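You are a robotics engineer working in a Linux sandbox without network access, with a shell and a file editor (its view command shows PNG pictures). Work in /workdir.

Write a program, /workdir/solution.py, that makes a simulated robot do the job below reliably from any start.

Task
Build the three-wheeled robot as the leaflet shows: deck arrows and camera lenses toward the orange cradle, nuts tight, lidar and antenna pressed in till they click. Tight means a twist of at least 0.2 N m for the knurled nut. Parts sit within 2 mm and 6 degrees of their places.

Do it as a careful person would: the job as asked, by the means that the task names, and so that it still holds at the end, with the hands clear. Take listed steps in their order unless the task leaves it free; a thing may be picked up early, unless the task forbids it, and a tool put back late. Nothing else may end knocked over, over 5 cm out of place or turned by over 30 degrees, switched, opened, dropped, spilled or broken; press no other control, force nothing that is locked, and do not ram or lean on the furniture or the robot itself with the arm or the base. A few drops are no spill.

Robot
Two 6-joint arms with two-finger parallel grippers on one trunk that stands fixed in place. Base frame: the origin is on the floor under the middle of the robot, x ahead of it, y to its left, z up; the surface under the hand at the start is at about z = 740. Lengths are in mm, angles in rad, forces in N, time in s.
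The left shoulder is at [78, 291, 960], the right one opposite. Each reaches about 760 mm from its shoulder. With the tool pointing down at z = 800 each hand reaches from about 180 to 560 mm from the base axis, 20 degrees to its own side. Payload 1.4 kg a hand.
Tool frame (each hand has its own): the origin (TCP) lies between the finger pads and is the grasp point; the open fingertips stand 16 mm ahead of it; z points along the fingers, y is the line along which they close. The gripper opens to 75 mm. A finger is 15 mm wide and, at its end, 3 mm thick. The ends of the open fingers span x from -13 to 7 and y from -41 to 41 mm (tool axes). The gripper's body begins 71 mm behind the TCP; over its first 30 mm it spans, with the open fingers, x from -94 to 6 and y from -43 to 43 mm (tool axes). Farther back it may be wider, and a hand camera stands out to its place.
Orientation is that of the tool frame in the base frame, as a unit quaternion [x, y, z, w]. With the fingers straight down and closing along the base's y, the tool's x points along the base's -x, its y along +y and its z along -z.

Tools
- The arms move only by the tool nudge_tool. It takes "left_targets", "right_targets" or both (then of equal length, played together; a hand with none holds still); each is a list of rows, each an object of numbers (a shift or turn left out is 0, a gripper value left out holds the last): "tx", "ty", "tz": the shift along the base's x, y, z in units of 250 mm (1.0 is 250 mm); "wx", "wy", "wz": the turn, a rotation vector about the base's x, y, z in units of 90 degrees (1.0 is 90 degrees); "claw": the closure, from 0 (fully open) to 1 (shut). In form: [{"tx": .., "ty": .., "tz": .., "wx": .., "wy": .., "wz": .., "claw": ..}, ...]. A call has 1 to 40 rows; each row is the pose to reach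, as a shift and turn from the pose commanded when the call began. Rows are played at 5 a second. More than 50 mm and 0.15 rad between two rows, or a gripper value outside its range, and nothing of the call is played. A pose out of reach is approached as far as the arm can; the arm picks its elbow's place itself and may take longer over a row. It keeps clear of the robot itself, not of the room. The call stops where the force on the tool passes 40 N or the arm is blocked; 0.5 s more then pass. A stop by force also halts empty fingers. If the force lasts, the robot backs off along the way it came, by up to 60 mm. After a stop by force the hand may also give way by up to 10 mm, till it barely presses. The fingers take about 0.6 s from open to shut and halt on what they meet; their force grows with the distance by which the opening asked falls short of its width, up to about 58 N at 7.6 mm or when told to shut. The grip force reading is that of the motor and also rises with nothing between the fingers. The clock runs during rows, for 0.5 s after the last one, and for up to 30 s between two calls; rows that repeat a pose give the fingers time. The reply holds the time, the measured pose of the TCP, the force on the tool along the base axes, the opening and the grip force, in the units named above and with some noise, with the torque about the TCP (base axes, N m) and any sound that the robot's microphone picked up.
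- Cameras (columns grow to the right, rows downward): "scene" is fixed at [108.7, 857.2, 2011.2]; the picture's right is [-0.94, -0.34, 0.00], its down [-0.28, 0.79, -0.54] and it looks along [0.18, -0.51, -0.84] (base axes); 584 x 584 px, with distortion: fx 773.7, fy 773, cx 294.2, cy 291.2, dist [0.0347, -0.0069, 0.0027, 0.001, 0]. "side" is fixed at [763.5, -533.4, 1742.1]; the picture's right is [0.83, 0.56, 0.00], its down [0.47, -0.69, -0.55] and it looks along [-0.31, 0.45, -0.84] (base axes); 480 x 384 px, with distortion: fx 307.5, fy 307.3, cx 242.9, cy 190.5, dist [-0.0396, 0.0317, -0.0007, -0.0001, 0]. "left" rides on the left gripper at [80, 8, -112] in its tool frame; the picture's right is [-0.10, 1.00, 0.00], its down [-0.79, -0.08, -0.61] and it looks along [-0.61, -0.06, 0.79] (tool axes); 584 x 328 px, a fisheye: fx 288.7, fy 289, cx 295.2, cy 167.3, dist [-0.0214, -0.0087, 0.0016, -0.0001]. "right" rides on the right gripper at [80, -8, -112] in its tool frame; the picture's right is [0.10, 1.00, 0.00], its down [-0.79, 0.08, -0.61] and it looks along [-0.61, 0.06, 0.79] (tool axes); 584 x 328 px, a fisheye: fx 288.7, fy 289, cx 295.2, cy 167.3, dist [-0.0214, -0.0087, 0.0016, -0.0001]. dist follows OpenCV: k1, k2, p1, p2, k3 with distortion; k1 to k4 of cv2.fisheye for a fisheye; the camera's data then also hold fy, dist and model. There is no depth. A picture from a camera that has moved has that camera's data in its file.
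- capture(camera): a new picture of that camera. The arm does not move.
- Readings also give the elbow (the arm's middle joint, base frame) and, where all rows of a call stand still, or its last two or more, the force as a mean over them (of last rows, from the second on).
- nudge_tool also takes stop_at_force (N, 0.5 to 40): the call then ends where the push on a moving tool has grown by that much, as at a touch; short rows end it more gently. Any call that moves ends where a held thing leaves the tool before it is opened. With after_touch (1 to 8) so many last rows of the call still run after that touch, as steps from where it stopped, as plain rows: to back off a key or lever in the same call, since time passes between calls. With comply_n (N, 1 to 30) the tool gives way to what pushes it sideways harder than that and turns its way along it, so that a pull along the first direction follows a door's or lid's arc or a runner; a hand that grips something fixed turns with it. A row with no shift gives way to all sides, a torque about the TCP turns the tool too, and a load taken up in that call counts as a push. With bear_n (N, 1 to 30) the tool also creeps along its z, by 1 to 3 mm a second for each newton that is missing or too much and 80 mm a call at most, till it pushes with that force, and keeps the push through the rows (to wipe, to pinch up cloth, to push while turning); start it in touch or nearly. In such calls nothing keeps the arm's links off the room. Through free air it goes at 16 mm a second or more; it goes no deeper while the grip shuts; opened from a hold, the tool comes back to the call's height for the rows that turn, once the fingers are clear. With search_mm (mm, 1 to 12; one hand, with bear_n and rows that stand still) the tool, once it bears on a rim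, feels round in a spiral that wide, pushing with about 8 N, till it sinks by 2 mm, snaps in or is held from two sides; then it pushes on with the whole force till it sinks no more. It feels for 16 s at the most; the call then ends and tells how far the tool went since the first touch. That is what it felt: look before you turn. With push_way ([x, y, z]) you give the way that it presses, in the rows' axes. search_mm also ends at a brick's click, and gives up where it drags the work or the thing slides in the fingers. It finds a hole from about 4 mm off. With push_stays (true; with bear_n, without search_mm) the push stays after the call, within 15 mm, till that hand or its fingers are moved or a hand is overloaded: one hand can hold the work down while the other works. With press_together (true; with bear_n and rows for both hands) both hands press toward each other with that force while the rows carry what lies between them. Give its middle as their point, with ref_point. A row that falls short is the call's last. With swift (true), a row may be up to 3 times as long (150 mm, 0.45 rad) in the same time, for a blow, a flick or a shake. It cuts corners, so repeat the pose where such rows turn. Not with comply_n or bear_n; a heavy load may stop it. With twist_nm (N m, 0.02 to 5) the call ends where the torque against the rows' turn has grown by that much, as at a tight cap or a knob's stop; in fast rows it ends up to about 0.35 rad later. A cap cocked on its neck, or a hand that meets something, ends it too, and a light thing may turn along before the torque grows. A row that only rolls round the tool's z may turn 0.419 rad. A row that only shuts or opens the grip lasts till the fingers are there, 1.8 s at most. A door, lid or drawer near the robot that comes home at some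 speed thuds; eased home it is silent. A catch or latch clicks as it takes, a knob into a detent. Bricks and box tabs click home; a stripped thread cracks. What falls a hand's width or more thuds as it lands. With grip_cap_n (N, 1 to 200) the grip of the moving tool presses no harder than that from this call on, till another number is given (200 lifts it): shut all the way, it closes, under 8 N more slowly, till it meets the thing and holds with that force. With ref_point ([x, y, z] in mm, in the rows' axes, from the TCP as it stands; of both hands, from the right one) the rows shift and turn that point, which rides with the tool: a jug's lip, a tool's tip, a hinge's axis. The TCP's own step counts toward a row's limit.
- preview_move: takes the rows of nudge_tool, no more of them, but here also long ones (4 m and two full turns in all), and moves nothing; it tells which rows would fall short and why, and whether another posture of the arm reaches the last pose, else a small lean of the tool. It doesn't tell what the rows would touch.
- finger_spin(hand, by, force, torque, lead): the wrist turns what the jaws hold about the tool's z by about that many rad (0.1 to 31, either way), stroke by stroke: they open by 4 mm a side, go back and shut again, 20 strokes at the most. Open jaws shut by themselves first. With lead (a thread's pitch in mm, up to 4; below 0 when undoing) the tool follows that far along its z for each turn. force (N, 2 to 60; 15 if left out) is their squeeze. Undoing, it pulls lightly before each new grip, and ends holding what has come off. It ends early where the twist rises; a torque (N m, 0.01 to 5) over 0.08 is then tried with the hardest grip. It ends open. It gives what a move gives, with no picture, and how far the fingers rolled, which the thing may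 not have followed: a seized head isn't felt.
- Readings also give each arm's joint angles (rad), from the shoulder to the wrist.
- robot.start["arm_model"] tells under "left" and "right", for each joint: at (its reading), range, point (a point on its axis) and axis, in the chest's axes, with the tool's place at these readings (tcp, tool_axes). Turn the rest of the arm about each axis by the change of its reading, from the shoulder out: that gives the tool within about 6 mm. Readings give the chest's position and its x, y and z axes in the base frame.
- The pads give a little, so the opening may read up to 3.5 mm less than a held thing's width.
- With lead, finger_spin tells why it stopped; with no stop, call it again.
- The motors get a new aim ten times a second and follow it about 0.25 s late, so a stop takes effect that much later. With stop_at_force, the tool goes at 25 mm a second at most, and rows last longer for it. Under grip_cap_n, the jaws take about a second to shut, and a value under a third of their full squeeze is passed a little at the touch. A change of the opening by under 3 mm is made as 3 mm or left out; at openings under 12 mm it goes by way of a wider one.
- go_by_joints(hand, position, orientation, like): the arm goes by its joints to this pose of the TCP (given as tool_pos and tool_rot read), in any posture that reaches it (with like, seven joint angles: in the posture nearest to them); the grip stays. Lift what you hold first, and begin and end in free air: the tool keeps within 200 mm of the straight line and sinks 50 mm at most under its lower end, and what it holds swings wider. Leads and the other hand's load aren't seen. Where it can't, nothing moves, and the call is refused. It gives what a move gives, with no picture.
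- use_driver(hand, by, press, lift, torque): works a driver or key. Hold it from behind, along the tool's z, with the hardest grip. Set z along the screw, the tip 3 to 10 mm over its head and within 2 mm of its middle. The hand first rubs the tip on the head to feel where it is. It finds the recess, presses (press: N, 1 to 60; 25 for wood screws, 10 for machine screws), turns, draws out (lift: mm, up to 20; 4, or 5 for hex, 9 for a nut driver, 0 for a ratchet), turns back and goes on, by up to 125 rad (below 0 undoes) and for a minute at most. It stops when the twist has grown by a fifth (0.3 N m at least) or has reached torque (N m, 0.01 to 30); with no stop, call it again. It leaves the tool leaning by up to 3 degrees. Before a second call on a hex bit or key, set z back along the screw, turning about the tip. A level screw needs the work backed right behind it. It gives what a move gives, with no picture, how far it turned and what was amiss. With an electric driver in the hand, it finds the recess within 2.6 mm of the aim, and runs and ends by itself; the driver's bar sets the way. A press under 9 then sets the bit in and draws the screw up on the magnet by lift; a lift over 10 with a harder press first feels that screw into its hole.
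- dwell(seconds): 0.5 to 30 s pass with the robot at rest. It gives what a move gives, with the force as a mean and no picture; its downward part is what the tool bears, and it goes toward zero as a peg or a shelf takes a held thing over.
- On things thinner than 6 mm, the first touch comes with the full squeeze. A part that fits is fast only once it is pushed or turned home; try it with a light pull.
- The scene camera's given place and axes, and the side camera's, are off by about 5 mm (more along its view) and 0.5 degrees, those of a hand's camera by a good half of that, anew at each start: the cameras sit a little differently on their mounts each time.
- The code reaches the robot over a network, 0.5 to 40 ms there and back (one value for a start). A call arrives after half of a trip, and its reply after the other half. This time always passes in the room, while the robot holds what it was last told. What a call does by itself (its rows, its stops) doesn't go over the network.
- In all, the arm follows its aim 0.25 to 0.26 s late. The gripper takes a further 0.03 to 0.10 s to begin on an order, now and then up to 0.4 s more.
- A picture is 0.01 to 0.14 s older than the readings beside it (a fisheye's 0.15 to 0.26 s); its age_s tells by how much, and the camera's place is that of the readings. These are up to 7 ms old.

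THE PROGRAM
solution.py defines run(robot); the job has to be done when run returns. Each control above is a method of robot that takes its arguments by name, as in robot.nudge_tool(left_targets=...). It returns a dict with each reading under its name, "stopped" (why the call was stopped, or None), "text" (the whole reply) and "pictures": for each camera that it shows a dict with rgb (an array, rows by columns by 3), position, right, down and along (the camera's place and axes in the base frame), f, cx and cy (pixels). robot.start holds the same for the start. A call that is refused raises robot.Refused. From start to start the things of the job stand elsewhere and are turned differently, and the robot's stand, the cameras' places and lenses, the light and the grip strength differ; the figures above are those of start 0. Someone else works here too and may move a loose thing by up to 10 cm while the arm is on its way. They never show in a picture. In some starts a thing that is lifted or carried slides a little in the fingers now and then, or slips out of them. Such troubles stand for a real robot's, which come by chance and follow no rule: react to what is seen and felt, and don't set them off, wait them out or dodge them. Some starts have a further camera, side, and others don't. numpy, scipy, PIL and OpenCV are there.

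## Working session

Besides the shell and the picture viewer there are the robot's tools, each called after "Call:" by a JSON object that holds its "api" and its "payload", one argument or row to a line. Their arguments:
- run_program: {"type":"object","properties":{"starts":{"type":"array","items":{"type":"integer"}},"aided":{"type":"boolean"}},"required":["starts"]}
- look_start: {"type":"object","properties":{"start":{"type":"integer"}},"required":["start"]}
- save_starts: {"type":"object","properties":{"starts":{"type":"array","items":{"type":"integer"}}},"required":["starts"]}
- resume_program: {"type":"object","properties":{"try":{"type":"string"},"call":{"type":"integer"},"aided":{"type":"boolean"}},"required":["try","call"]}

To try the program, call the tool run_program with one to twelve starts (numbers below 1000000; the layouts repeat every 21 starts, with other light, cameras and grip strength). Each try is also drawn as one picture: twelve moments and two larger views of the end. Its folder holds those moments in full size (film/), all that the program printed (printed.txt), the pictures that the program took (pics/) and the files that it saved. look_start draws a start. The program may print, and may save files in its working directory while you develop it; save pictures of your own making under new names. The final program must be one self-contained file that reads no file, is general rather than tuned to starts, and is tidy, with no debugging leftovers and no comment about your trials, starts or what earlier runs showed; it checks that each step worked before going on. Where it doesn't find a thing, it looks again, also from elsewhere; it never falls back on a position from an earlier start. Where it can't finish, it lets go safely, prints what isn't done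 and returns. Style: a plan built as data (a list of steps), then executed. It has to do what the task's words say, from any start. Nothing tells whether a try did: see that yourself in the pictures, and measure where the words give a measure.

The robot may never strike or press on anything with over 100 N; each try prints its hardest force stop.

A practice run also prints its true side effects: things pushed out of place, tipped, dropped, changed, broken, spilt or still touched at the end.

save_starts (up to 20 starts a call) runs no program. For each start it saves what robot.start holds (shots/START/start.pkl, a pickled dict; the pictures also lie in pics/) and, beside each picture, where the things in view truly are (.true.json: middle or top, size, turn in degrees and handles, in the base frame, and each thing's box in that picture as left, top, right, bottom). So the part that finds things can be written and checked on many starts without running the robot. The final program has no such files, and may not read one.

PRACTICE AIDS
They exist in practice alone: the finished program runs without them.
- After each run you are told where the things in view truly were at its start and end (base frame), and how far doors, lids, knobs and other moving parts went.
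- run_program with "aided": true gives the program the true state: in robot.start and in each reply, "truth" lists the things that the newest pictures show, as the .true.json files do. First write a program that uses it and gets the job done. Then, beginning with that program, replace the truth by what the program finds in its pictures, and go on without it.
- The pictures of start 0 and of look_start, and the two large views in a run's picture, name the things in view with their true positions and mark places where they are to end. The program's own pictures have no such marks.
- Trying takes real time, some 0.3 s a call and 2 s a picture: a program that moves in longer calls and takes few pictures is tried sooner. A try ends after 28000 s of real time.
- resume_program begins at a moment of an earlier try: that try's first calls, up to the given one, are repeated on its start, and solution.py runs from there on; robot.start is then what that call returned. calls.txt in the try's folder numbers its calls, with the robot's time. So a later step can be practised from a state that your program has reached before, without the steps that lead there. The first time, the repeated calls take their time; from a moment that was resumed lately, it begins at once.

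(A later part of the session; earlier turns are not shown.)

```bash
cd /workdir && cat src/j_hands.py
```

```text
# ---------------------------------------------------------------- handling

WEIGHTS = {"drive": 1.4, "battery": 1.2, "lower": 0.9, "upper": 0.8, "lidar": 0.8, "computer": 0.5, "stereo": 0.5, "nut": 0.4}
LEAD, TIGHT, BIT = 1 / (2 * np.pi), 0.29, radians(18)
FORCES = (5, 11, 17, 23, 28, 32, 35)
SNUG, LOOSE = spread(0.8, 0.8, 0.6, 1.2, 1.2, 1.5), spread(1.5, 1.5, 4, 3, 3, 3)
SLIDES = spread(0.5, 0.1, 0.5, 0.3, 1.2, 0.3), spread(2.5, 0.3, 2.5, 1.5, 5, 1.5), spread(7, 1, 7, 3, 18, 3)


def outline(half_x, half_y, z=0):
    return np.array([(x, y, z) for x in (-half_x, half_x) for y in (-half_y, half_y)])


def circle(radius, z=0, turns=ROUND):
    return carry(turns, [(-radius, 0, z)])[:, 0]


# The points with which a part meets its seat, and how much lower than the last the first of them is held on the way in.
# A part that goes over a stud leans the other way.
FEET = {"drive": (outline(13.5, 17.5, -14.5), 3.6), "battery": (outline(17.6, 35.5), 3.6), "computer": (outline(16.5, 27.6), 3.2),
        "stereo": (outline(11.3, 32.3), 3.2), "lidar": (circle(9), 1.2), "antenna": (circle(3.2, -8), 0.5),
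        "short": (circle(3, -15), -0.5), "long": (circle(3, -25), -0.5), "nut": (circle(3), -0.4),
        **{kind: (circle(STUD_OUT, 0, THIRDS), 2.0) for kind in DECKS}}


@dataclass
class Step:
    """One part and its seat: a frame on the base part, and how far above it the part begins to engage."""
    kind: str
    base: str
    frame: np.ndarray
    entry: float
    drops: tuple = (0,)
    finish: str = "rest"
    catch: float = 3.8


def right(miss):
    """Whether a part that is this far from its seat counts as sitting in it."""
    return norm(miss[:2]) < 1.7 and miss[2] > -1.7 and norm(miss[3:]) < radians(4.5)


class Hands:
    """Picks parts up, sets them down and seats them."""

    def __init__(self, eyes):
        self.eyes, self.rig, self.sight, self.planner = eyes, eyes.rig, eyes.sight, Planner(eyes.rig)

    def tool_for(self, body, frame):
        """The pose of the tool that puts the part that it holds at this frame."""
        return frame @ inverse(self.sight.belief.values[body])

    def spare(self, arm, body, tool, width, most):
        """The opening that leaves the fingers as much room beside the part as beside all else."""
        openings = np.minimum(width + 2 * np.arange(3.5, most + 0.1, 0.5), OPEN)
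        postures, space = arm.joints_for(np.array([backed(tool, height) for height in (0, 12, 25)])), Space(arm, skip=[body])
        room = [min(space.gaps(arm.balls(postures, opening, loaded=False), floor=1).min() + 1.5, (opening - width) / 2)
                for opening in openings]
        return openings[np.argmax(room)]

    def overlap(self, body, tool):
        """How far the fingertips reach down beside the part."""
        skin = carry(self.sight.where(body), body.shape.skin)
        tips = carry(tool, [(-5, 0, 15), (7, 0, 15)])
        return skin[norm((skin - tips[0])[:, :2], axis=1) < 30, 2].max(initial=0) - tips[:, 2].min()

    def reach(self, arm, body, grasp, width):
        """Brings the open fingers down beside the part; tells whether it stayed where it was meanwhile."""
        def goal():
            return self.sight.where(body) @ grasp

        opening = self.spare(arm, body, goal(), width, 8)
        travel(arm, arm.joints_for(backed(goal(), HOVER)), opening)
        if not self.eyes.check(self.eyes.shoot(arm.hand), body):
            return False
        spare = (opening - width) / 2
        weights = np.diag(1 / np.array([2, min(2, spare / 3), 3, 0.04, 0.06, 0.04])) @ twist_axes(goal()).T
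        above = np.clip(self.overlap(body, goal()) + 6, 10, HOVER - 8)
        arm.follow(arm.line(backed(goal(), above)), pace=20)
        if not self.eyes.check(self.eyes.shoot(arm.hand), body):
            return False
        arm.settle(backed(goal(), above), weights, 4)
        arm.follow(arm.line(goal(), 5), pace=10, touching=True)
        note("pick miss", twist_between(arm.tool, goal()) @ twist_axes(goal()) * np.repeat([1, 57.3], 3), "above", above, "opening", opening)  #dbg
        arm.settle(goal(), np.diag(1 / np.array([2.5, 2.5, 2.2, 0.05, 0.07, 0.05])) @ twist_axes(goal()).T, 3, touching=True)
        if norm(twist_between(arm.tool, goal())[:3]) > 5.5:
            raise Trouble(f"the fingers do not get down beside the {body.name}")
        return True

    def pick(self, body, move):
        """Grips the part; tells whether it stayed where it was till then."""
        arm = move.arm
        if not self.reach(arm, body, move.grasp, move.width):
            return False
        arm.relax()
        arm.grip(0)
        note("gripped", arm.opening, move.width, self.rig.reply[arm.hand + "_gripper_force"])  #dbg
        if not max(SHUT, move.width - 4.5) < arm.opening < move.width + 3.5:
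            raise Trouble(f"the fingers do not hold the {body.name} as meant")
        self.sight.attach(body, arm.hand, move.grasp)
        arm.friction.weigh(WEIGHTS.get(body.kind, 0.2))
        return True

    def let_go(self, arm, rise, cov):
        body = arm.load
        opening = self.spare(arm, body, arm.tool, arm.opening, 5)
        arm.relax()
        self.sight.release(body, cov)
        arm.friction.weigh(0)
        arm.grip(opening)
        arm.rise(max(rise, self.overlap(body, arm.tool) + 8))

    def set_down(self, arm, frame):
        """Puts the part on the bench and sees where it stays; a drive unit may roll a little on its wheel."""
        body = arm.load
        travel(arm, arm.joints_for(shift(z=HOVER) @ self.tool_for(body, frame)))
        self.see(arm, [arm.hand])
        arm.follow(arm.line(shift(z=6) @ self.tool_for(body, frame)), pace=20)
        arm.follow(arm.line(shift(z=-4) @ self.tool_for(body, frame), 4), pace=5, touching=True)
        note("set down", twist_between(self.sight.where(body), frame) * np.repeat([1, 57.3], 3))  #dbg
        rolling = np.r_[23 * np.cross(frame[:3, 0], UP), frame[:3, 0]] * radians(14) * (body.kind == "drive")
        self.let_go(arm, HOVER, spread(2, 2, 2, 3, 3, 3) + np.outer(rolling, rolling))
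        self.eyes.check(self.eyes.shoot(arm.hand), body)

    def pinch(self, body, arm, grasp, width, way):
        """Draws the part along this way by its nearest end."""
        if self.reach(arm, body, grasp, width):
            opening = arm.opening
            arm.relax()
            arm.grip(0)
            note("pinched", arm.opening, width)  #dbg
            if arm.opening > SHUT:
                arm.follow(arm.line(pose(at=way + 2 * UP) @ arm.tool), pace=15, touching=True)
                self.sight.nudge([body], way, np.zeros((6, 6)))
                arm.relax()
            arm.grip(opening)
            arm.rise(HOVER)

    def paw(self, body, arm, rest, way):
        """Draws the part along this way under the light push of one finger."""
        travel(arm, arm.joints_for(shift(z=HOVER) @ self.sight.where(body) @ rest), PAW_OPENING)
        if self.eyes.check(self.eyes.shoot(arm.hand), body):
            tool = self.sight.where(body) @ rest
            arm.follow(arm.line(shift(z=12) @ tool), pace=15)
            arm.settle(shift(z=10) @ tool, np.diag(1 / np.array([2.5, 2.5, 4, 0.1, 0.1, 0.1])), 3)
            for goal in (tool, pose(at=way) @ tool):
                arm.follow(arm.line(shift(z=-3) @ goal, 6), pace=8, touching=True, push=2.5 * arm.give(goal[:3, 3]))
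                note("paw at", twist_between(goal, arm.tool)[:3], self.rig.reply[arm.hand + "_force"])  #dbg
            self.sight.nudge([body], way, np.zeros((6, 6)))
            arm.follow(arm.line(shift(z=HOVER) @ arm.tool), pace=15)

    def drag(self, body, whim):
        """Draws a part that no grasp reaches nearer over the bench, and finds it again."""
        if haul := self.planner.haul(body, whim):
            self.pinch(body, *haul)
        elif haul := self.planner.paw(body, whim):
            self.paw(body, *haul)
        if body in self.sight.bodies:
            self.eyes.relocate([body])
        if not haul:
            raise Trouble(f"no hand gets hold of the {body.name}")

    # ---- seating

    def seat_frame(self, step):
        return self.sight.where(self.eyes.parts(step.base)[0]) @ step.frame

    def wheel_way(self, step):
        """The way to a drive unit's wheel, which hangs lower than its foot and has to pass outside the cradle."""
        return self.seat_frame(step)[:3, 0] * (step.kind == "drive")

    def seat_frames(self, step):
        """All frames at which the part may be let go, and what each costs for each arm, which feels its way in outward."""
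        seat, turns, drops = self.seat_frame(step), KINDS[step.kind].turns, np.array(step.drops)
        against = [[40 * max(arm.outward(seat[:3, 3]) @ self.wheel_way(step) - 0.55, 0)] for arm in self.rig.arms.values()]
        return (shift(z=drops)[:, None] @ seat @ turns).reshape(-1, 4, 4), np.repeat(drops / 24, len(turns)) + against

    def miss(self, body, step):
        """The twist from the part to its seat, turns that don't matter aside."""
        frame, seat, turns = self.sight.where(body), self.seat_frame(step), KINDS[step.kind].turns
        if len(turns) < len(ROUND):
            return min((twist_between(frame, goal) for goal in seat @ turns), key=lambda twist: norm(twist[3:]))
        axis = frame[:3, 2] * (np.sign(frame[2, 2]) if len(turns) > len(ROUND) else 1)
        lean = np.cross(axis, seat[:3, 2])
        return np.r_[seat[:3, 3] - frame[:3, 3], unit(lean) * np.arctan2(norm(lean), axis @ seat[:3, 2])]

    def aligned(self, body, step, height, twist=np.zeros(6)):
        """The pose of the tool that holds the part square over its seat, this far up, but for a twist about its foot."""
        seat, foot = twisted(self.sight.where(body), self.miss(body, step)), self.foot(body, step)
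        return self.tool_for(body, twisted(shift(z=height) @ seat, twist_at(self.sight.where(body)[:3, 3] - foot) @ twist))

    def foot(self, body, step):
        return self.sight.where(body)[:3, 3] + UP * FEET[step.kind][0][0, 2]

    def height(self, body, step):
        return -self.miss(body, step)[2]

    def engaged(self, body, step):
        """Whether the part is in its seat or on its stud, if not all the way down."""
        miss = self.miss(body, step)
        return norm(miss[:2]) < 4 and -4 < -miss[2] < step.entry - 2 and norm(miss[3:]) < radians(10)

    def lean(self, step, way):
        """The turn that dips the part's leading corner, so that it finds the seat first and stops at its far wall."""
        feet, dip = FEET[step.kind]
        feet = (feet * (1, 1, 0)) @ self.seat_frame(step)[:3, :3].T
        slope = np.linalg.pinv(feet)[:, (feet @ way).argmax()]
        return np.cross(UP, slope) * dip / np.ptp(feet @ slope)

    def watch(self, arm, step, way):
        """Brings the other hand's camera to where it sees the seat from another side; gives the cameras to look with."""
        other, target = self.rig.other(arm), carry(self.seat_frame(step), (0, 0, step.entry + SHAPES[step.kind].corners[:, 2].min()))
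        view = self.sight.where(self.eyes.album[-1])[:3, 2] * (1, 1, 0)
        try:
            space = Space.beside(other, way)
            other.follow(Space.beside(other).route(space.viewpoint(target, 190, 330, 32, unlike=[unit(view)])))
            return arm.hand, other.hand
        except Trouble:
            return arm.hand,

    def see(self, arm, cameras):
        """Measures the part that the hand holds with these cameras; it has slid only if that fits clearly better."""
        if arm.opening < SHUT:
            raise Trouble(f"the {arm.load.name} has slipped out of the fingers")
        sight, body, pictures, trials = self.sight, arm.load, [self.eyes.shoot(camera) for camera in cameras], []
        prior = sight.belief
        for doubt, order in itertools.product(SLIDES, itertools.permutations(pictures)):
            sight.belief = prior.copy()
            sight.loosen_grip(body, doubt)
            shares = [sight.fit(picture, body, 0.42) for picture in order]
            slid = norm(carry(sight.belief.values[body] - prior.values[body], body.shape.corners), axis=1).mean()
            found = np.mean([max(share, 0.3) ** 3 for share in shares if share is not None] or [1]) ** (1 / 3)
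            trials.append((found - min(slid / 60, 0.25), sight.belief))
            note("  see", shares, slid, trials[-1][0])  #dbg
            if trials[-1][0] > 0.78 + 0.08 * (len(cameras) == 1):
                break
        sight.belief = max(trials, key=lambda trial: trial[0])[1]

    def approach(self, arm, step, cameras):
        """Brings the part just over its seat and a little short of it, moving outward last."""
        body, out = arm.load, arm.outward(self.seat_frame(step)[:3, 3])
        wheel = self.wheel_way(step)
        lean, level = self.lean(step, out - 3 * wheel), step.entry + abs(FEET[step.kind][1]) / 2 + 3

        def leaning(height, ahead):
            """The tool's pose at this height and this far out, with as much of the lean as the arm reaches."""
            for share in (1, 0.6, 0.3, 0):
                if np.isfinite(arm.strain(arm.joints_for(self.aligned(body, step, level, np.r_[3 * out, share * lean])))):
                    break
            return self.aligned(body, step, height, np.r_[ahead * out + wheel * max(2 - ahead * out @ wheel, 0), share * lean])

        for _ in range(3):
            arm.follow(arm.line(leaning(level + 5, -6)), pace=10)
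            note("hover", self.state(arm, step))  #dbg
            if self.height(body, step) > level:
                break
        self.see(arm, cameras)
        goal = leaning(level, -2.5)
        arm.follow(arm.line(goal), pace=6)
        span = norm(FEET[step.kind][0][0, :2]) * (len(KINDS[step.kind].turns) < len(ROUND))
        weights = np.vstack([np.r_[np.cross(UP, out), 0, 0, 0] / 2, np.r_[0, 0, 0, out] / 0.025, np.r_[0, 0, 0, UP] * span / 0.45])
        arm.settle(goal, weights @ twist_at(self.foot(body, step) - arm.tool[:3, 3]), 3, usable=(0, 4, 5))
        note("approach", self.state(arm, step), "lean", np.degrees(lean))  #dbg

    def state(self, arm, step):  #dbg
        m, out = self.miss(arm.load, step), arm.outward(self.seat_frame(step)[:3, 3])  #dbg
        m = -twist_at(self.foot(arm.load, step) - self.sight.where(arm.load)[:3, 3]) @ m  #dbg
        return np.r_[m[:3] @ out, m[:3] @ np.cross(UP, out), m[2] - step.entry, np.degrees(m[3:])]  #dbg

    def rub(self, arm, step, level, depth, advance):
        """Rubs the part from side to side under a light push, and outward, till it sinks this deep under the level it rides on."""
        body, foot = arm.load, self.foot(arm.load, step)
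        out, slopes = arm.outward(foot), arm.jacobian(foot)
        side = np.cross(UP, out)
        ways = np.array([np.r_[out, 0, 0, 0], np.r_[side, 0, 0, 0], np.r_[UP, 0, 0, 0], np.r_[0, 0, 0, UP]]) @ slopes
        outward, across, about = np.zeros((3, 6))
        outward[1:3], across[0] = np.linalg.solve(ways[[0, 2], 1:3], (1, 0)), 1 / ways[1, 0]
< truncated lines 278-323 >
....line(shift(z=step.entry + 8 - self.height(body, step)) @ arm.tool), pace=8, touching=True)
            self.see(arm, cameras)
        raise Trouble(f"the {body.name} does not go into its seat")

    def lower(self, arm, step, height, cameras):
        """Straightens the part and slides it down its seat to this height, in strides that grow as long as it follows.

        A spacer wedges on its stud if the soft wrist gives way, so for it the aims lead by a push straight down.
        """
        body, stalls = arm.load, 0
        stride, force, end = (4, 3, height - 1) if step.kind in SPACERS else (14, 0, height - 4)
        while stalls < 5:
            start, push = self.height(body, step), (force + 2 * stalls) * arm.give(self.foot(body, step))
            stride = min(stride, start - end)
            arm.follow(arm.line(self.aligned(body, step, start - stride), 6), pace=8, touching=True, push=push)
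            now = self.height(body, step)
            note("down", self.state(arm, step), now, "to", height, "stride", stride, "lag", np.degrees(arm.aim - arm.reading))  #dbg
            if now < height + 2.5:
                return
            if start - now > max(0.4 * stride, 1.5):
                stride = min(2 * stride, 30)
                continue
            stride, stalls = 8, stalls + 1
            if stalls % 2:
                self.rub(arm, step, now - 2.5, 0, 0)
            else:
                self.see(arm, cameras)

    def centre(self, arm, step, cameras, clicks):
        """Takes the part off the walls of its pocket, in which it has some play, and presses it home if it sits tight."""
        body = arm.load
        self.see(arm, cameras)
        note("centre", self.miss(body, step) * np.repeat([1, 57.3], 3))  #dbg
        high = self.height(body, step) > 1.2
        if norm(self.miss(body, step)[:2]) > 1.1:
            weights = np.diag(1 / np.array([1.2, 1.2, 2.5, 0.04, 0.04, 0.04])) @ twist_at(self.foot(body, step) - arm.tool[:3, 3])
            arm.settle(self.aligned(body, step, 1.8), weights, 6, touching=True)
            note("centred", self.miss(body, step) * np.repeat([1, 57.3], 3))  #dbg
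        for forces in (FORCES[:2], FORCES[1:4], FORCES[2:6]):
            if high:
                self.press(arm, self.foot(body, step), clicks, forces)
                cameras = [arm.hand]
                self.see(arm, cameras)
                high = self.height(body, step) > 1.5
                note("pressed", self.miss(body, step) * np.repeat([1, 57.3], 3))  #dbg
        return cameras

    def press(self, arm, point, clicks, forces=FORCES):
        """Pushes straight down at this point, harder and harder, till there have been more than so many clicks."""
        park(self.rig.other(arm))
        push = arm.give(point)
        start = arm.reading + arm.friction.lag(arm.joints, np.sign(push) * (abs(push) > 2e-4))
        for force in forces:
            if self.rig.clicks == clicks:
                arm.send([start + push * force] * 2, pace=20)
                note("press", force, arm.tool[:3, 3], "F", self.rig.reply[arm.hand + "_force"], self.rig.reply[arm.hand + "_ft_torque"], "lag", np.degrees(arm.aim - arm.reading), self.rig.clicks - clicks)  #dbg
        arm.send([start], pace=35)

    def push(self, arm, body, clicks):
        """Presses on the part's top with the tips of the shut fingers."""
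        arm.grip(0)
        top = carry(self.sight.where(body), (0, 0, body.shape.corners[:, 2].max()))
        tool = pose(arm.tool[:3, :3], top) @ shift(-1, 0, -15)
        arm.follow(arm.line(shift(z=8) @ tool), pace=15)
        arm.follow(arm.line(shift(z=-4) @ tool, 4), pace=6, touching=True)
        self.press(arm, top, clicks)
        arm.rise(HOVER)

    def screw(self, body, step, whim):
        """Turns the nut down stroke by stroke with a light grip, near the end bit by bit, and tightens it once it bears."""
        stroke = self.planner.stroke(body, self.seat_frame(step), whim)
        arm, span, angle, idle = stroke.arm, stroke.span, stroke.entry, [0.08]
        first = stroke.first  #dbg

        def tools(angles, opening):
            lifts = stroke.lift * (opening == NUT_FREE) * np.clip(np.array(angles) / BIT - 1.2, 0, 1)
            feet = pose(at=self.sight.where(body)[:3, 3]) @ shift(z=np.maximum(lifts - self.height(body, step), 0))
            return feet @ turn("z", -np.array(angles)) @ stroke.first

        def swing(end, opening):
            """Turns the hand round the nut to this angle; gives the twist that is felt there."""
            nonlocal angle
            angles, angle = np.linspace(angle, end, 40), end
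            steps = abs(np.diff([angles / BIT, arm.joints_for(tools(angles, opening))[:, 2] / BEND])).max(0)
            rows = np.r_[0, steps.cumsum() / 0.55]
            angles = np.interp(np.linspace(0, rows[-1], int(rows[-1] + 1.8)), rows, angles)
            arm.swing(arm.joints_for(tools(angles, opening)), opening)
            note("  swing", np.degrees(end), "h", self.height(body, step), "M", self.rig.reply[arm.hand + "_ft_torque"], arm.opening, self.rig.reply[arm.hand + "_gripper_force"], "lag", np.degrees(arm.aim - arm.reading), "off", twist_between(tools(end, opening), arm.tool)[:3] @ (turn("z", -end) @ pose(np.c_[np.cross(first[:3, 1], UP), first[:3, 1], UP]))[:3, :3])  #dbg
            if norm(twist_between(tools(end, opening), arm.tool)[:3]) > 11:
                raise Trouble(f"the fingers catch on something beside the {body.name}")
            return self.rig.reply[arm.hand + "_ft_torque"][2]

        def probe(opening):
            """The twist after one short stroke. The soft arm and pads limit it, so that it cannot strip the thread."""
            swing(0, NUT_FREE)
            arm.grip(opening)
            return swing(BIT, opening)

        def tighten():
            """Tells whether the nut withstands the twist asked for, twice running, under a firmer and firmer grip."""
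            empty, twists = probe(NUT_FREE), [0]
            for squeeze in (4.5, 6, 8, 8, 8, 8):
                twists.append(probe(NUT_WIDTH - squeeze) - empty)
                note("tighten", twists[-1])  #dbg
                if min(twists[-2:]) > TIGHT or twists[-1] < 0.1:
                    break
            arm.relax()
            arm.grip(NUT_FREE)
            return np.mean(sorted(twists)[-2:]) > TIGHT - 0.04 and twists[-1] > 0.2

        park(self.rig.other(arm))
        note("stroke", arm.hand, np.degrees(span), "lift", stroke.lift, "lean", np.degrees(np.arccos(-first[2, 2])), np.degrees(arm.joints_for(tools([0, span], 0))).round().tolist())  #dbg
        if not self.reach(arm, body, inverse(self.sight.where(body)) @ tools(angle, NUT_FREE), NUT_WIDTH):
            raise Trouble(f"the {body.name} is not on its stud")
        bears = self.height(body, step) < 0.7
        for count in range(int(8.5 / LEAD / span) + 4):
            if bears and tighten():
                break
            swing(0, NUT_FREE)
            if count % 3 == 2:
                self.eyes.jostle(0.2, 0.4)
                self.sight.fit(self.eyes.shoot(arm.hand), body, 0.4)
                note("height", self.height(body, step))  #dbg
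            bears = False
            while angle < span - 0.1 and not bears:
                height = self.height(body, step)
                turned = min(max((height - 0.6) / LEAD, 2 * BIT), span - angle)
                twist = swing(angle + turned, NUT_WIDTH - 2.4)
                self.sight.nudge([body], -0.9 * LEAD * turned * UP, spread(0.01, 0.01, 0.1, 0.01, 0.01, 0.01))
                idle += [twist] * int(height > 1)
                bears = twist > np.median(idle) + 0.1 + 0.06 * (height > 2)
            bears |= self.height(body, step) < -0.9
        else:
            raise Trouble(f"the {body.name} does not get tight")
        arm.rise(HOVER)
        self.eyes.jostle(0.7, 1.5)
        self.verify(body, step, [arm.hand])

    def verify(self, body, step, cameras, height=0):
        """Checks by eye, if need be from more sides, that the part sits in its seat or this far up on it."""
        sight, eyes = self.sight, self.eyes
        seat = inverse(self.seat_frame(step)) @ shift(z=height) @ twisted(sight.where(body), self.miss(body, step))
        pictures, body.seated = [eyes.shoot(camera) for camera in cameras], False

        def trial(prior, doubt):
            """The belief, the share of edges found and the miss, when the part may be this far from its place."""
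            sight.belief = prior.copy()
            sight.tie(body, eyes.parts(step.base)[0], self.seat_frame(step) @ seat, doubt)
            areas = np.array([sight.presence(picture, body)[1] for picture in pictures])
            shares = [(sight.fit(pictures[k], body, 0.3), areas[k] ** 0.5) for k in np.argsort(-areas) if areas[k] > 170]
            shares, weights = np.array([found for found in shares if found[0] is not None] or [(0, 1)]).T
            return sight.belief, np.average(shares, weights=weights), self.miss(body, step) + np.r_[height * UP, 0, 0, 0]

        for looks in range(3):
            if looks:
                target = carry(self.seat_frame(step), body.shape.middle)
                views = [unit(sight.where(old)[:3, 2] * (1, 1, 0)) for old in pictures]
                pictures.append(eyes.look(eyes.nearest_arm(target), target, 170, 300, 40, unlike=views))
            prior = sight.belief
            (snug, share, miss), (loose, best, far) = (trial(prior, doubt) for doubt in (SNUG, (1 + looks) ** 2 * LOOSE))
            note("verify", share, miss * np.repeat([1, 57.3], 3), best, far * np.repeat([1, 57.3], 3))  #dbg
            if share > 0.42 and right(miss) and (share > best - 0.08 or right(far)):
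                sight.belief, body.seated = snug, not height
                return
            sight.belief = prior
        sight.belief = loose
        if best < 0.4:
            eyes.relocate([body])
        raise Trouble(f"the {body.name} does not sit right")

    # ---- whole steps

    def candidates(self, step):
        """The loose parts of the step's kind, the nearest to the seat first."""
        bodies = [body for body in self.eyes.parts(step.kind) if not body.seated]
        if not bodies:
            self.eyes.survey()
            raise Trouble(f"the {KINDS[step.kind].name} was not to be seen")
        return sorted(bodies, key=lambda body: norm((self.sight.where(body) - self.seat_frame(step))[:3, 3]))

    def advance(self, step, clicks, whim):
        """Makes the next move toward the step's end; tells whether that is reached."""
        self.eyes.keep(0)
        self.eyes.hints = {step.kind: shift(z=np.arange(0, step.entry + 3, 3)) @ self.seat_frame(step)}
        bodies = self.candidates(step)
        body, engaged = bodies[0], self.engaged(bodies[0], step)
        if step.kind == "stereo" and body not in self.eyes.faced:
            self.eyes.face(body)
            return False
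        if engaged and step.finish == "screw":
            self.screw(body, step, whim)
            return True
        if engaged and right(self.miss(body, step)) and (step.finish in ("rest", "centre") or self.rig.clicks > clicks):
            self.verify(body, step, [])
            return True
        for body in bodies[:1] if engaged else bodies:
            if move := self.planner.plan(body, *self.seat_frames(step), step.entry + 14, whim):
                break
        else:
            self.drag(body, whim)
            return False
        note("move", move.arm.hand, move.width, move.final, move.target[:3, 3], np.degrees(move.arm.joints_for(self.sight.where(body) @ move.grasp)), np.degrees(move.arm.joints_for(move.target @ move.grasp)))  #dbg
        arm, cameras, drop = move.arm, [move.arm.hand], (move.target - self.seat_frame(step))[2, 3]
        if not self.pick(body, move):
            return False
        if not engaged:
            arm.rise(HOVER, pace=15)
            self.see(arm, [arm.hand])
            if not move.final:
                self.set_down(arm, move.target)
                return False
            cameras = self.insert(arm, step, move)
        if step.finish != "screw":
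            self.lower(arm, step, drop, cameras)
        if step.finish == "centre":
            cameras = self.centre(arm, step, cameras, clicks)
        if step.finish == "press":
            self.press(arm, self.foot(body, step), clicks)
        self.let_go(arm, max(step.entry + 12 - drop, 30), np.zeros((6, 6)))
        if step.finish == "push" and self.rig.clicks == clicks:
            self.push(arm, body, clicks)
        if step.finish in ("press", "push"):
            if self.rig.clicks == clicks:
                raise Trouble(f"the {body.name} does not click")
            cameras = [arm.hand]
        self.verify(body, step, cameras, drop * (step.finish == "screw"))
        if step.finish == "screw":
            self.screw(body, step, whim)
        return True

    def recover(self, step):
        """Leaves both hands empty and in free air, and every part's place known."""
        for arm in sorted(self.rig.arms.values(), key=lambda arm: bool(arm.load)):
            body = arm.load
            arm.reset()
            if body:
                arm.grip(0)
            if body and arm.opening > SHUT and self.engaged(body, step):
                self.let_go(arm, step.entry + 12, spread(1, 1, 3, 2, 2, 2))
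            elif body and arm.opening > SHUT:
                if Space(arm).clearance(arm.joints[None])[0] < 20:
                    arm.rise(HOVER, pace=15)
                self.see(arm, [arm.hand])
                self.set_down(arm, self.planner.spot_for(arm))
            elif body:
                self.sight.release(body, spread(3, 3, 3, 5, 5, 5))
                arm.friction.weigh(0)
                arm.rise(HOVER)
                self.eyes.relocate([body])
            else:
                if Space(arm).clearance(arm.joints[None])[0] < 12:
                    arm.grip(min(arm.opening + 8, OPEN))
                    arm.rise(HOVER)
                with suppress(Trouble):
                    park(arm)

    def place(self, step):
        """Takes a part of the step's kind to its seat, if need be in several moves and after mishaps."""
        clicks, mishaps, sound = self.rig.clicks, 0, True
        for _ in range(24):
            try:
                if not sound:
                    self.eyes.jostle(1.5, 2)
                    self.recover(step)
                sound = True
                if self.advance(step, clicks, min(mishaps, 3)):
                    return
            except self.rig.troubles as trouble:
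                print(f"Trying again: {trouble}.")
                note("TROUBLE", trouble, "" if isinstance(trouble, Trouble) else traceback.format_exc())  #dbg
                mishaps, sound = mishaps + 1, False
                if mishaps > globals().get("MAX_MISHAPS", 99): break  #dbg
        raise Trouble(f"the {KINDS[step.kind].name} could not be fitted")
```

View /workdir/runs/044_start270/film.png

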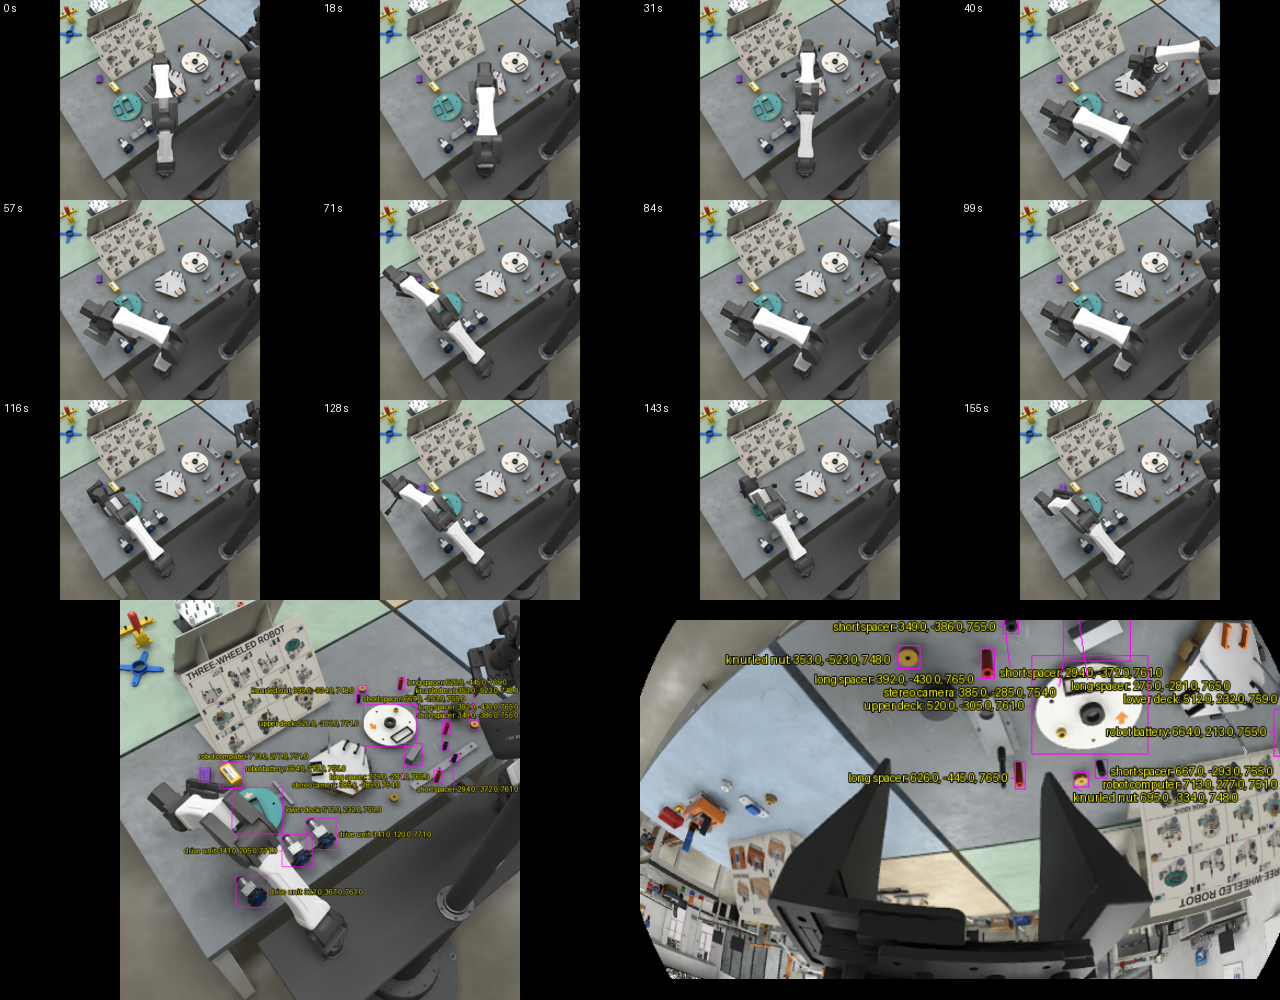

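```bash
cd /workdir && cat src/h_eyes.py && cat runs/044_start270/notes.txt | cut -c1-220 | tail -30
```

```text
# ---------------------------------------------------------------- looking

KIT = {"lower": 1, "upper": 1, "battery": 1, "computer": 1, "drive": 3, "long": 3, "nut": 3,
       "lidar": 1, "stereo": 1, "antenna": 1, "short": 3}
DECKS, SPACERS = ("lower", "upper"), ("short", "long")
SWEEP = [(-120, 170), (-130, 440), (70, 470), (230, 420), (190, 150)]


class Eyes:
    """Takes the cameras where they are needed, and keeps the list of bodies true to what they show."""

    def __init__(self, rig):
        self.rig, self.sight, self.album, self.chassis, self.faced, self.hints = rig, rig.sight, [], None, [], {}

    def parts(self, kind):
        return [body for body in self.sight.bodies if body.kind == kind]

    def missing(self):
        return [kind for kind, count in KIT.items() for _ in range(count - len(self.parts(kind)))]

    def keep(self, count):
        """Drops all but the last pictures."""
        while len(self.album) > count:
            self.sight.forget(self.album.pop(0))

    def shoot(self, camera):
        """A new picture, by which the camera's place is corrected from what is built so far.

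        If that fits badly, arm and work may stand further from their places than was thought.
        """
        sight, picture = self.sight, self.rig.capture(camera)
        self.album.append(picture)
        self.keep(30)
        built = [body for body in sight.bodies if body is self.chassis or body.seated and body.kind in DECKS]
        prior, trials, areas = sight.belief, [], np.array([sight.presence(picture, body)[1] for body in built])
        for doubt in (0, 0.3, 0.8) if camera in HANDS and areas.sum() > 2500 else (0,):
            sight.belief = prior.copy()
            if doubt:
                sight.doubt(camera, doubt ** 2)
                self.jostle(4 * doubt, 4 * doubt)
            shares = [max(sight.fit(picture, body) or 0, 0.44) for body in built]
            trials.append((shares @ areas / (areas.sum() + 1) - 0.1 * doubt ** 0.25, sight.belief))
            if doubt: note("  doubt", camera, doubt, shares, areas, [trial[0] for trial in trials])  #dbg
            if trials[-1][0] > 0.53:
                break
        sight.belief = max(trials, key=lambda trial: trial[0])[1]
        return picture

    def jostle(self, distance, degrees):
        """Allows for what is built having shifted and turned in the jig, in which it has some play."""
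        built = [self.chassis, *(body for body in self.sight.bodies if body.seated)]
        self.sight.nudge(built, np.zeros(3), spread(distance, distance, 0.02, 0.02, 0.02, degrees))

    def look(self, arm, target, near, far, slope, space=None, **wishes):
        travel(arm, (space or Space(arm)).viewpoint(np.array(target, float), near, far, slope, **wishes))
        return self.shoot(arm.hand)

    def nearest_arm(self, point):
        return min(self.rig.arms.values(), key=lambda arm: norm(arm_base(arm.hand) - point) + 1000 * bool(arm.load))

    def spot_chassis(self, pictures):
        """Takes the best of several tries at fitting the chassis to these two pictures, if it fits both."""
        sight, found, trials = self.sight, [], []
        spots = shift(*np.mgrid[250:700:10, -300:300:10].reshape(2, -1), BENCH) @ STATION
        for order in (pictures, pictures[::-1]):
            search = Search(sight, order[:1])
            likeliest = spots[np.argsort(-search.merit("station", spots, 400)[0])[:300]]
            found += [(frame, order) for frame in search.distinct("station", likeliest, 80, 1, 2)]
        prior, chassis = sight.belief.copy(), sight.add("station", sight.station, np.eye(6))
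        for frame, order in 2 * found:
            sight.belief = prior.copy()
            sight.belief.put(chassis, frame, spread(35, 35, 0.01, 0.01, 0.01, 8))
            shares = [sight.fit(picture, chassis) or 0 for picture in order]
            trials.append((sum(shares) * all(shares), sight.belief))
        share, sight.belief = max([(0, prior), *trials], key=lambda trial: trial[0])
        if share:
            self.chassis = chassis
        else:
            sight.forget(chassis)

    def calibrate(self):
        """Finds the chassis, and learns from it how the arms and cameras truly stand."""
        sight = self.sight
        for heading in (1.05, 1.25, 0.85, 1.1):
            pictures = []
            for arm in self.rig.arms.values():
                travel(arm, PARKED[arm.hand] + (SIDE[arm.hand] * heading, 0, 0, 0, 0, 0))
                pictures.append(self.shoot(arm.hand))
            for picture in pictures:
                for finger in sight.fingers[picture.camera][:2]:
                    sight.fit(picture, finger)
            self.spot_chassis(pictures)
            if self.chassis:
                break
        else:
            raise Trouble("the chassis is not to be seen")
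        sight.station = sight.where(self.chassis) @ STATION
        for arm in self.rig.arms.values():
            for roll, slope in ((-70, 60), (0, 75), (70, 45)):
                picture = self.look(arm, carry(sight.where(self.chassis), (0, 0, 40)), 270, 340, slope, roll=radians(roll))
                for finger in sight.fingers[arm.hand][:2]:
                    sight.fit(picture, finger)
        sight.station = sight.where(self.chassis) @ STATION
        self.chassis.kind, self.chassis.shape = "chassis", SHAPES["chassis"]
        for kind, frame in (("jig", sight.where(self.chassis)), ("racks", sight.station)):
            sight.tie(sight.add(kind, frame, np.eye(6)), self.chassis, frame, spread(0.3, 0.3, 0.1, 0.01, 0.01, 0.05))
        Search(sight, self.album).find("leaflet")

    def sweep(self):
        """Pictures of the whole bench."""
        for arm in self.rig.arms.values():
            for x, y in SWEEP:
                target = carry(self.sight.station, (x, -SIDE[arm.hand] * y, 0)) + self.sight.random.normal(size=3) * (20, 20, 0)
                with suppress(Trouble):
                    self.look(arm, target, 300, 460, 60)
            travel(arm, PARKED[arm.hand])
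        for camera in self.rig.fixed_cameras:
            self.shoot(camera)

    def search(self):
        """Looks in the pictures at hand for whatever is not known; tells whether all is known then."""
        search = Search(self.sight, self.album, self.hints)
        for kind in ["leaflet"] * (not self.parts("leaflet")) + self.missing():
            body = search.find(kind)
            note("found", kind, body and self.sight.where(body)[:3, 3])  #dbg
        return not self.missing()

    def survey(self):
        for _ in range(2):
            self.sweep()
            if self.search():
                break
        self.rig.floor = BENCH
        self.keep(0)

    def check(self, picture, *wanted):
        """Fits the loose parts that are near in the picture, and looks for those that are gone; tells whether none was."""
        sight, gone = self.sight, []
        for body in sorted(sight.bodies, key=lambda body: -body.shape.radius):
            if body.kind in KIT and not body.seated and not body.hand:
                gain, area = sight.presence(picture, body)
                if body in wanted or area > 300:
                    if gain < -0.8 or sight.fit(picture, body, 0.4) == 0 and (gain < 0.3 or body in wanted):
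                        gone.append(body)
            elif body in wanted:
                sight.fit(picture, body, 0.4)
        if gone:
            self.relocate(gone)
        return not gone

    def relocate(self, bodies):
        """Looks for these parts anew: first round where they were, then all over the bench."""
        places = [self.sight.where(body)[:3, 3] for body in bodies]
        note("relocate", [body.kind for body in bodies], places)  #dbg
        for body in bodies:
            self.sight.forget(body)
        self.keep(1)
        self.rig.floor = BENCH + 60
        for place in places[:3]:
            ways = []
            for slope in (70, 45):
                picture = self.look(self.nearest_arm(place), (*place[:2], BENCH + 20), 300, 420, slope, unlike=ways)
                ways.append(self.sight.where(picture)[:3, 2])
        if self.search():
            self.rig.floor = BENCH
        else:
            self.survey()

    def face(self, body):
        """Tells the stereo camera's front from its back by the lighter strip under its lenses."""
        sight, evidence, ways = self.sight, 0, []
        patches = np.array([[(11.45, y, z) for y in np.linspace(-half, half, 9) for z in heights]
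                            for half, heights in ((25, (3.5, 5.5, 7.5)), (12, (15, 18, 21)))])
        for _ in range(4):
            frame = sight.where(body)
            picture = self.look(self.nearest_arm(frame[:3, 3]), carry(frame, body.shape.middle), 200, 340, 40,
                                unlike=[frame[:3, 1]] * 3 + ways)
            if not self.check(picture, body):
                return
            camera = inverse(sight.where(body)) @ sight.where(picture)
            side = np.sign(camera[0, 3])
            points = carry(inverse(camera), patches * (side, 1, 1))
            pixels, depth = picture.pixels(points), norm(points, axis=2)
            seen = picture.shows(pixels) & (sight.cast(picture, unit(points).reshape(-1, 3))[0].reshape(depth.shape) > depth - 2)
            if seen.mean(1).min() > 0.4:
                strip, panel = (np.median(row[mask]) for row, mask in zip(sample(picture.tones, pixels)[..., 0], seen))
                evidence += side * np.clip(np.log(strip / panel) / 0.2 - 1, -1, 1) * abs(unit(camera[:3, 3])[0])
                note("face", side, np.log(strip / panel), evidence, camera[:3, 3])  #dbg
            if abs(evidence) > 0.45:
                break
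            ways = [sight.where(picture)[:3, 2]]
        if evidence < 0:
            sight.belief.values[body] = sight.belief.values[body] @ HALF_TURNS[1]
        self.faced.append(body)
[68 67s] paw at [ 0.32 -2.92 -2.2 ] (6.30 -1.50 -1.50)
[69 68s] relocate (computer) ([712.55 284.83 741.07])
[75 76s]    fit left chassis 0.80 80 (4.72 978.34) moved [ 1.34  0.   -0.25 -0.02  0.    0.15] sd [2.36 1.51 2.14 0.25 0.34 0.2 ]
[75 76s]    fit left computer 0.02 171 (-4.00 6719.74) moved [ 0.47 -0.06  0.52 -0.37  0.43 -0.98] sd [3.05 2.96 3.14 2.01 2.01 4.  ]
[75 76s]    fit left computer 0.85 151 (4.68 1631.89) moved [-0.87  0.38  1.03  2.36 -0.04  2.58] sd [3.7  3.38 3.64 2.01 2.03 4.01]
[75 76s]    fit left computer 0.76 122 (4.47 1355.74) moved [ 1.75  0.69 -0.66 -0.47  0.15 -0.1 ] sd [1.95 1.65 2.12 0.87 0.98 0.6 ]
[75 76s]   candidate computer [715.11 278.53 740.67] [-0.02 -0.01  1.  ] 4124.82 0.50
[75 76s]    fit left computer 0.74 210 (4.74 4882.60) moved [-1.19 -0.43  0.77 -0.89 -0.1   2.29] sd [3.04 2.98 3.14 2.01 2.01 4.  ]
[75 76s]    fit left computer 0.00 139 (-4.00 1274.46) moved [ 0.18  0.04  0.18  0.01 -0.03  0.01] sd [2.19 1.85 2.3  0.56 0.61 0.55]
[75 76s]    fit left computer 0.00 107 (-3.90 955.01) moved [ 0.02 -0.27  0.19 -0.01  0.   -0.02] sd [0.98 1.32 1.34 0.54 0.55 0.54]
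[75 76s]   candidate computer [789.87 260.33 740.42] [-0.01 -0.01  1.  ] 3314.07 0.23
[75 77s]    fit left computer 0.02 174 (-4.00 6609.27) moved [ 1.09 -0.35  0.08 -0.11  0.38 -0.81] sd [3.05 2.96 3.14 2.01 2.01 4.  ]
[75 77s]    fit left computer 0.85 134 (4.67 1636.15) moved [-1.8  -0.49  1.28  0.83 -0.04  0.24] sd [3.7  3.38 3.64 2.01 2.03 4.01]
[75 77s]    fit left computer 0.76 123 (4.46 1355.96) moved [ 1.59  0.63 -1.22 -0.6   0.09 -0.23] sd [1.95 1.65 2.13 0.87 0.96 0.59]
[75 77s] found computer [715.87 279.62 741.08]
[75 77s] paw -5.79 168 (left [ -0.13  62.51  72.72  -2.67  14.8  -77.59] [-27.72 -21.37   0.  ])
[78 82s]    fit left lower 0.82 129 (4.81 8845.51) moved [-1.7  -1.24  0.08 -0.13  0.28 -0.27] sd [1.68 1.04 1.07 0.23 0.38 0.26]
[78 82s]    fit left battery 0.84 247 (3.68 6694.40) moved [-0.1  -0.4   0.55  0.15 -0.07 -0.01] sd [0.32 0.51 0.56 0.35 0.26 0.24]
[78 82s]    fit left computer 0.70 124 (4.07 1957.27) moved [-0.33  0.61 -0.01  0.07 -0.35  0.16] sd [0.92 1.06 1.15 0.61 0.56 0.38]
[81 84s] paw at [-0.75  0.46 -1.41] (-5.50 0.00 4.40)
[82 87s] paw at [ 5.17  5.55 -0.76] (5.80 0.70 -1.00)
[83 88s] relocate (battery) ([644.91 199.46 740.73])
[89 95s]    fit left battery 0.84 247 (3.60 6715.39) moved [ 3.4   1.03 -1.5   0.08  1.52 -1.53] sd [3.2  3.15 3.13 2.01 2.   4.  ]
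[89 95s]    fit left battery 0.80 166 (3.78 2329.26) moved [-4.11 -4.45 -2.28 -0.56  0.34 -0.4 ] sd [1.73 1.49 1.8  0.44 0.52 0.3 ]
[89 95s]    fit left battery 0.84 143 (3.29 2322.97) moved [-6.13 -7.78 -0.93 -0.59  0.65 -0.54] sd [1.95 1.37 1.58 0.38 0.44 0.27]
[89 95s]   candidate battery [668.72 219.69 742.95] [-0.01  0.04  1.  ] 15302.48 0.78
[89 95s]    fit left battery 0.84 246 (3.61 6707.58) moved [ 0.49  0.22 -0.56  0.02  0.34  0.  ] sd [3.2  3.15 3.13 2.01 2.   4.  ]
[89 95s]    fit left battery 0.80 165 (3.79 2328.32) moved [-4.15 -4.5  -2.18 -0.57  0.37 -0.38] sd [1.73 1.49 1.8  0.44 0.53 0.3 ]
[89 95s]    fit left battery 0.84 145 (3.29 2321.92) moved [-6.17 -7.79 -0.93 -0.59  0.66 -0.55] sd [1.95 1.37 1.58 0.38 0.44 0.27]
[89 95s] found battery [672.01 220.55 741.8 ]
```

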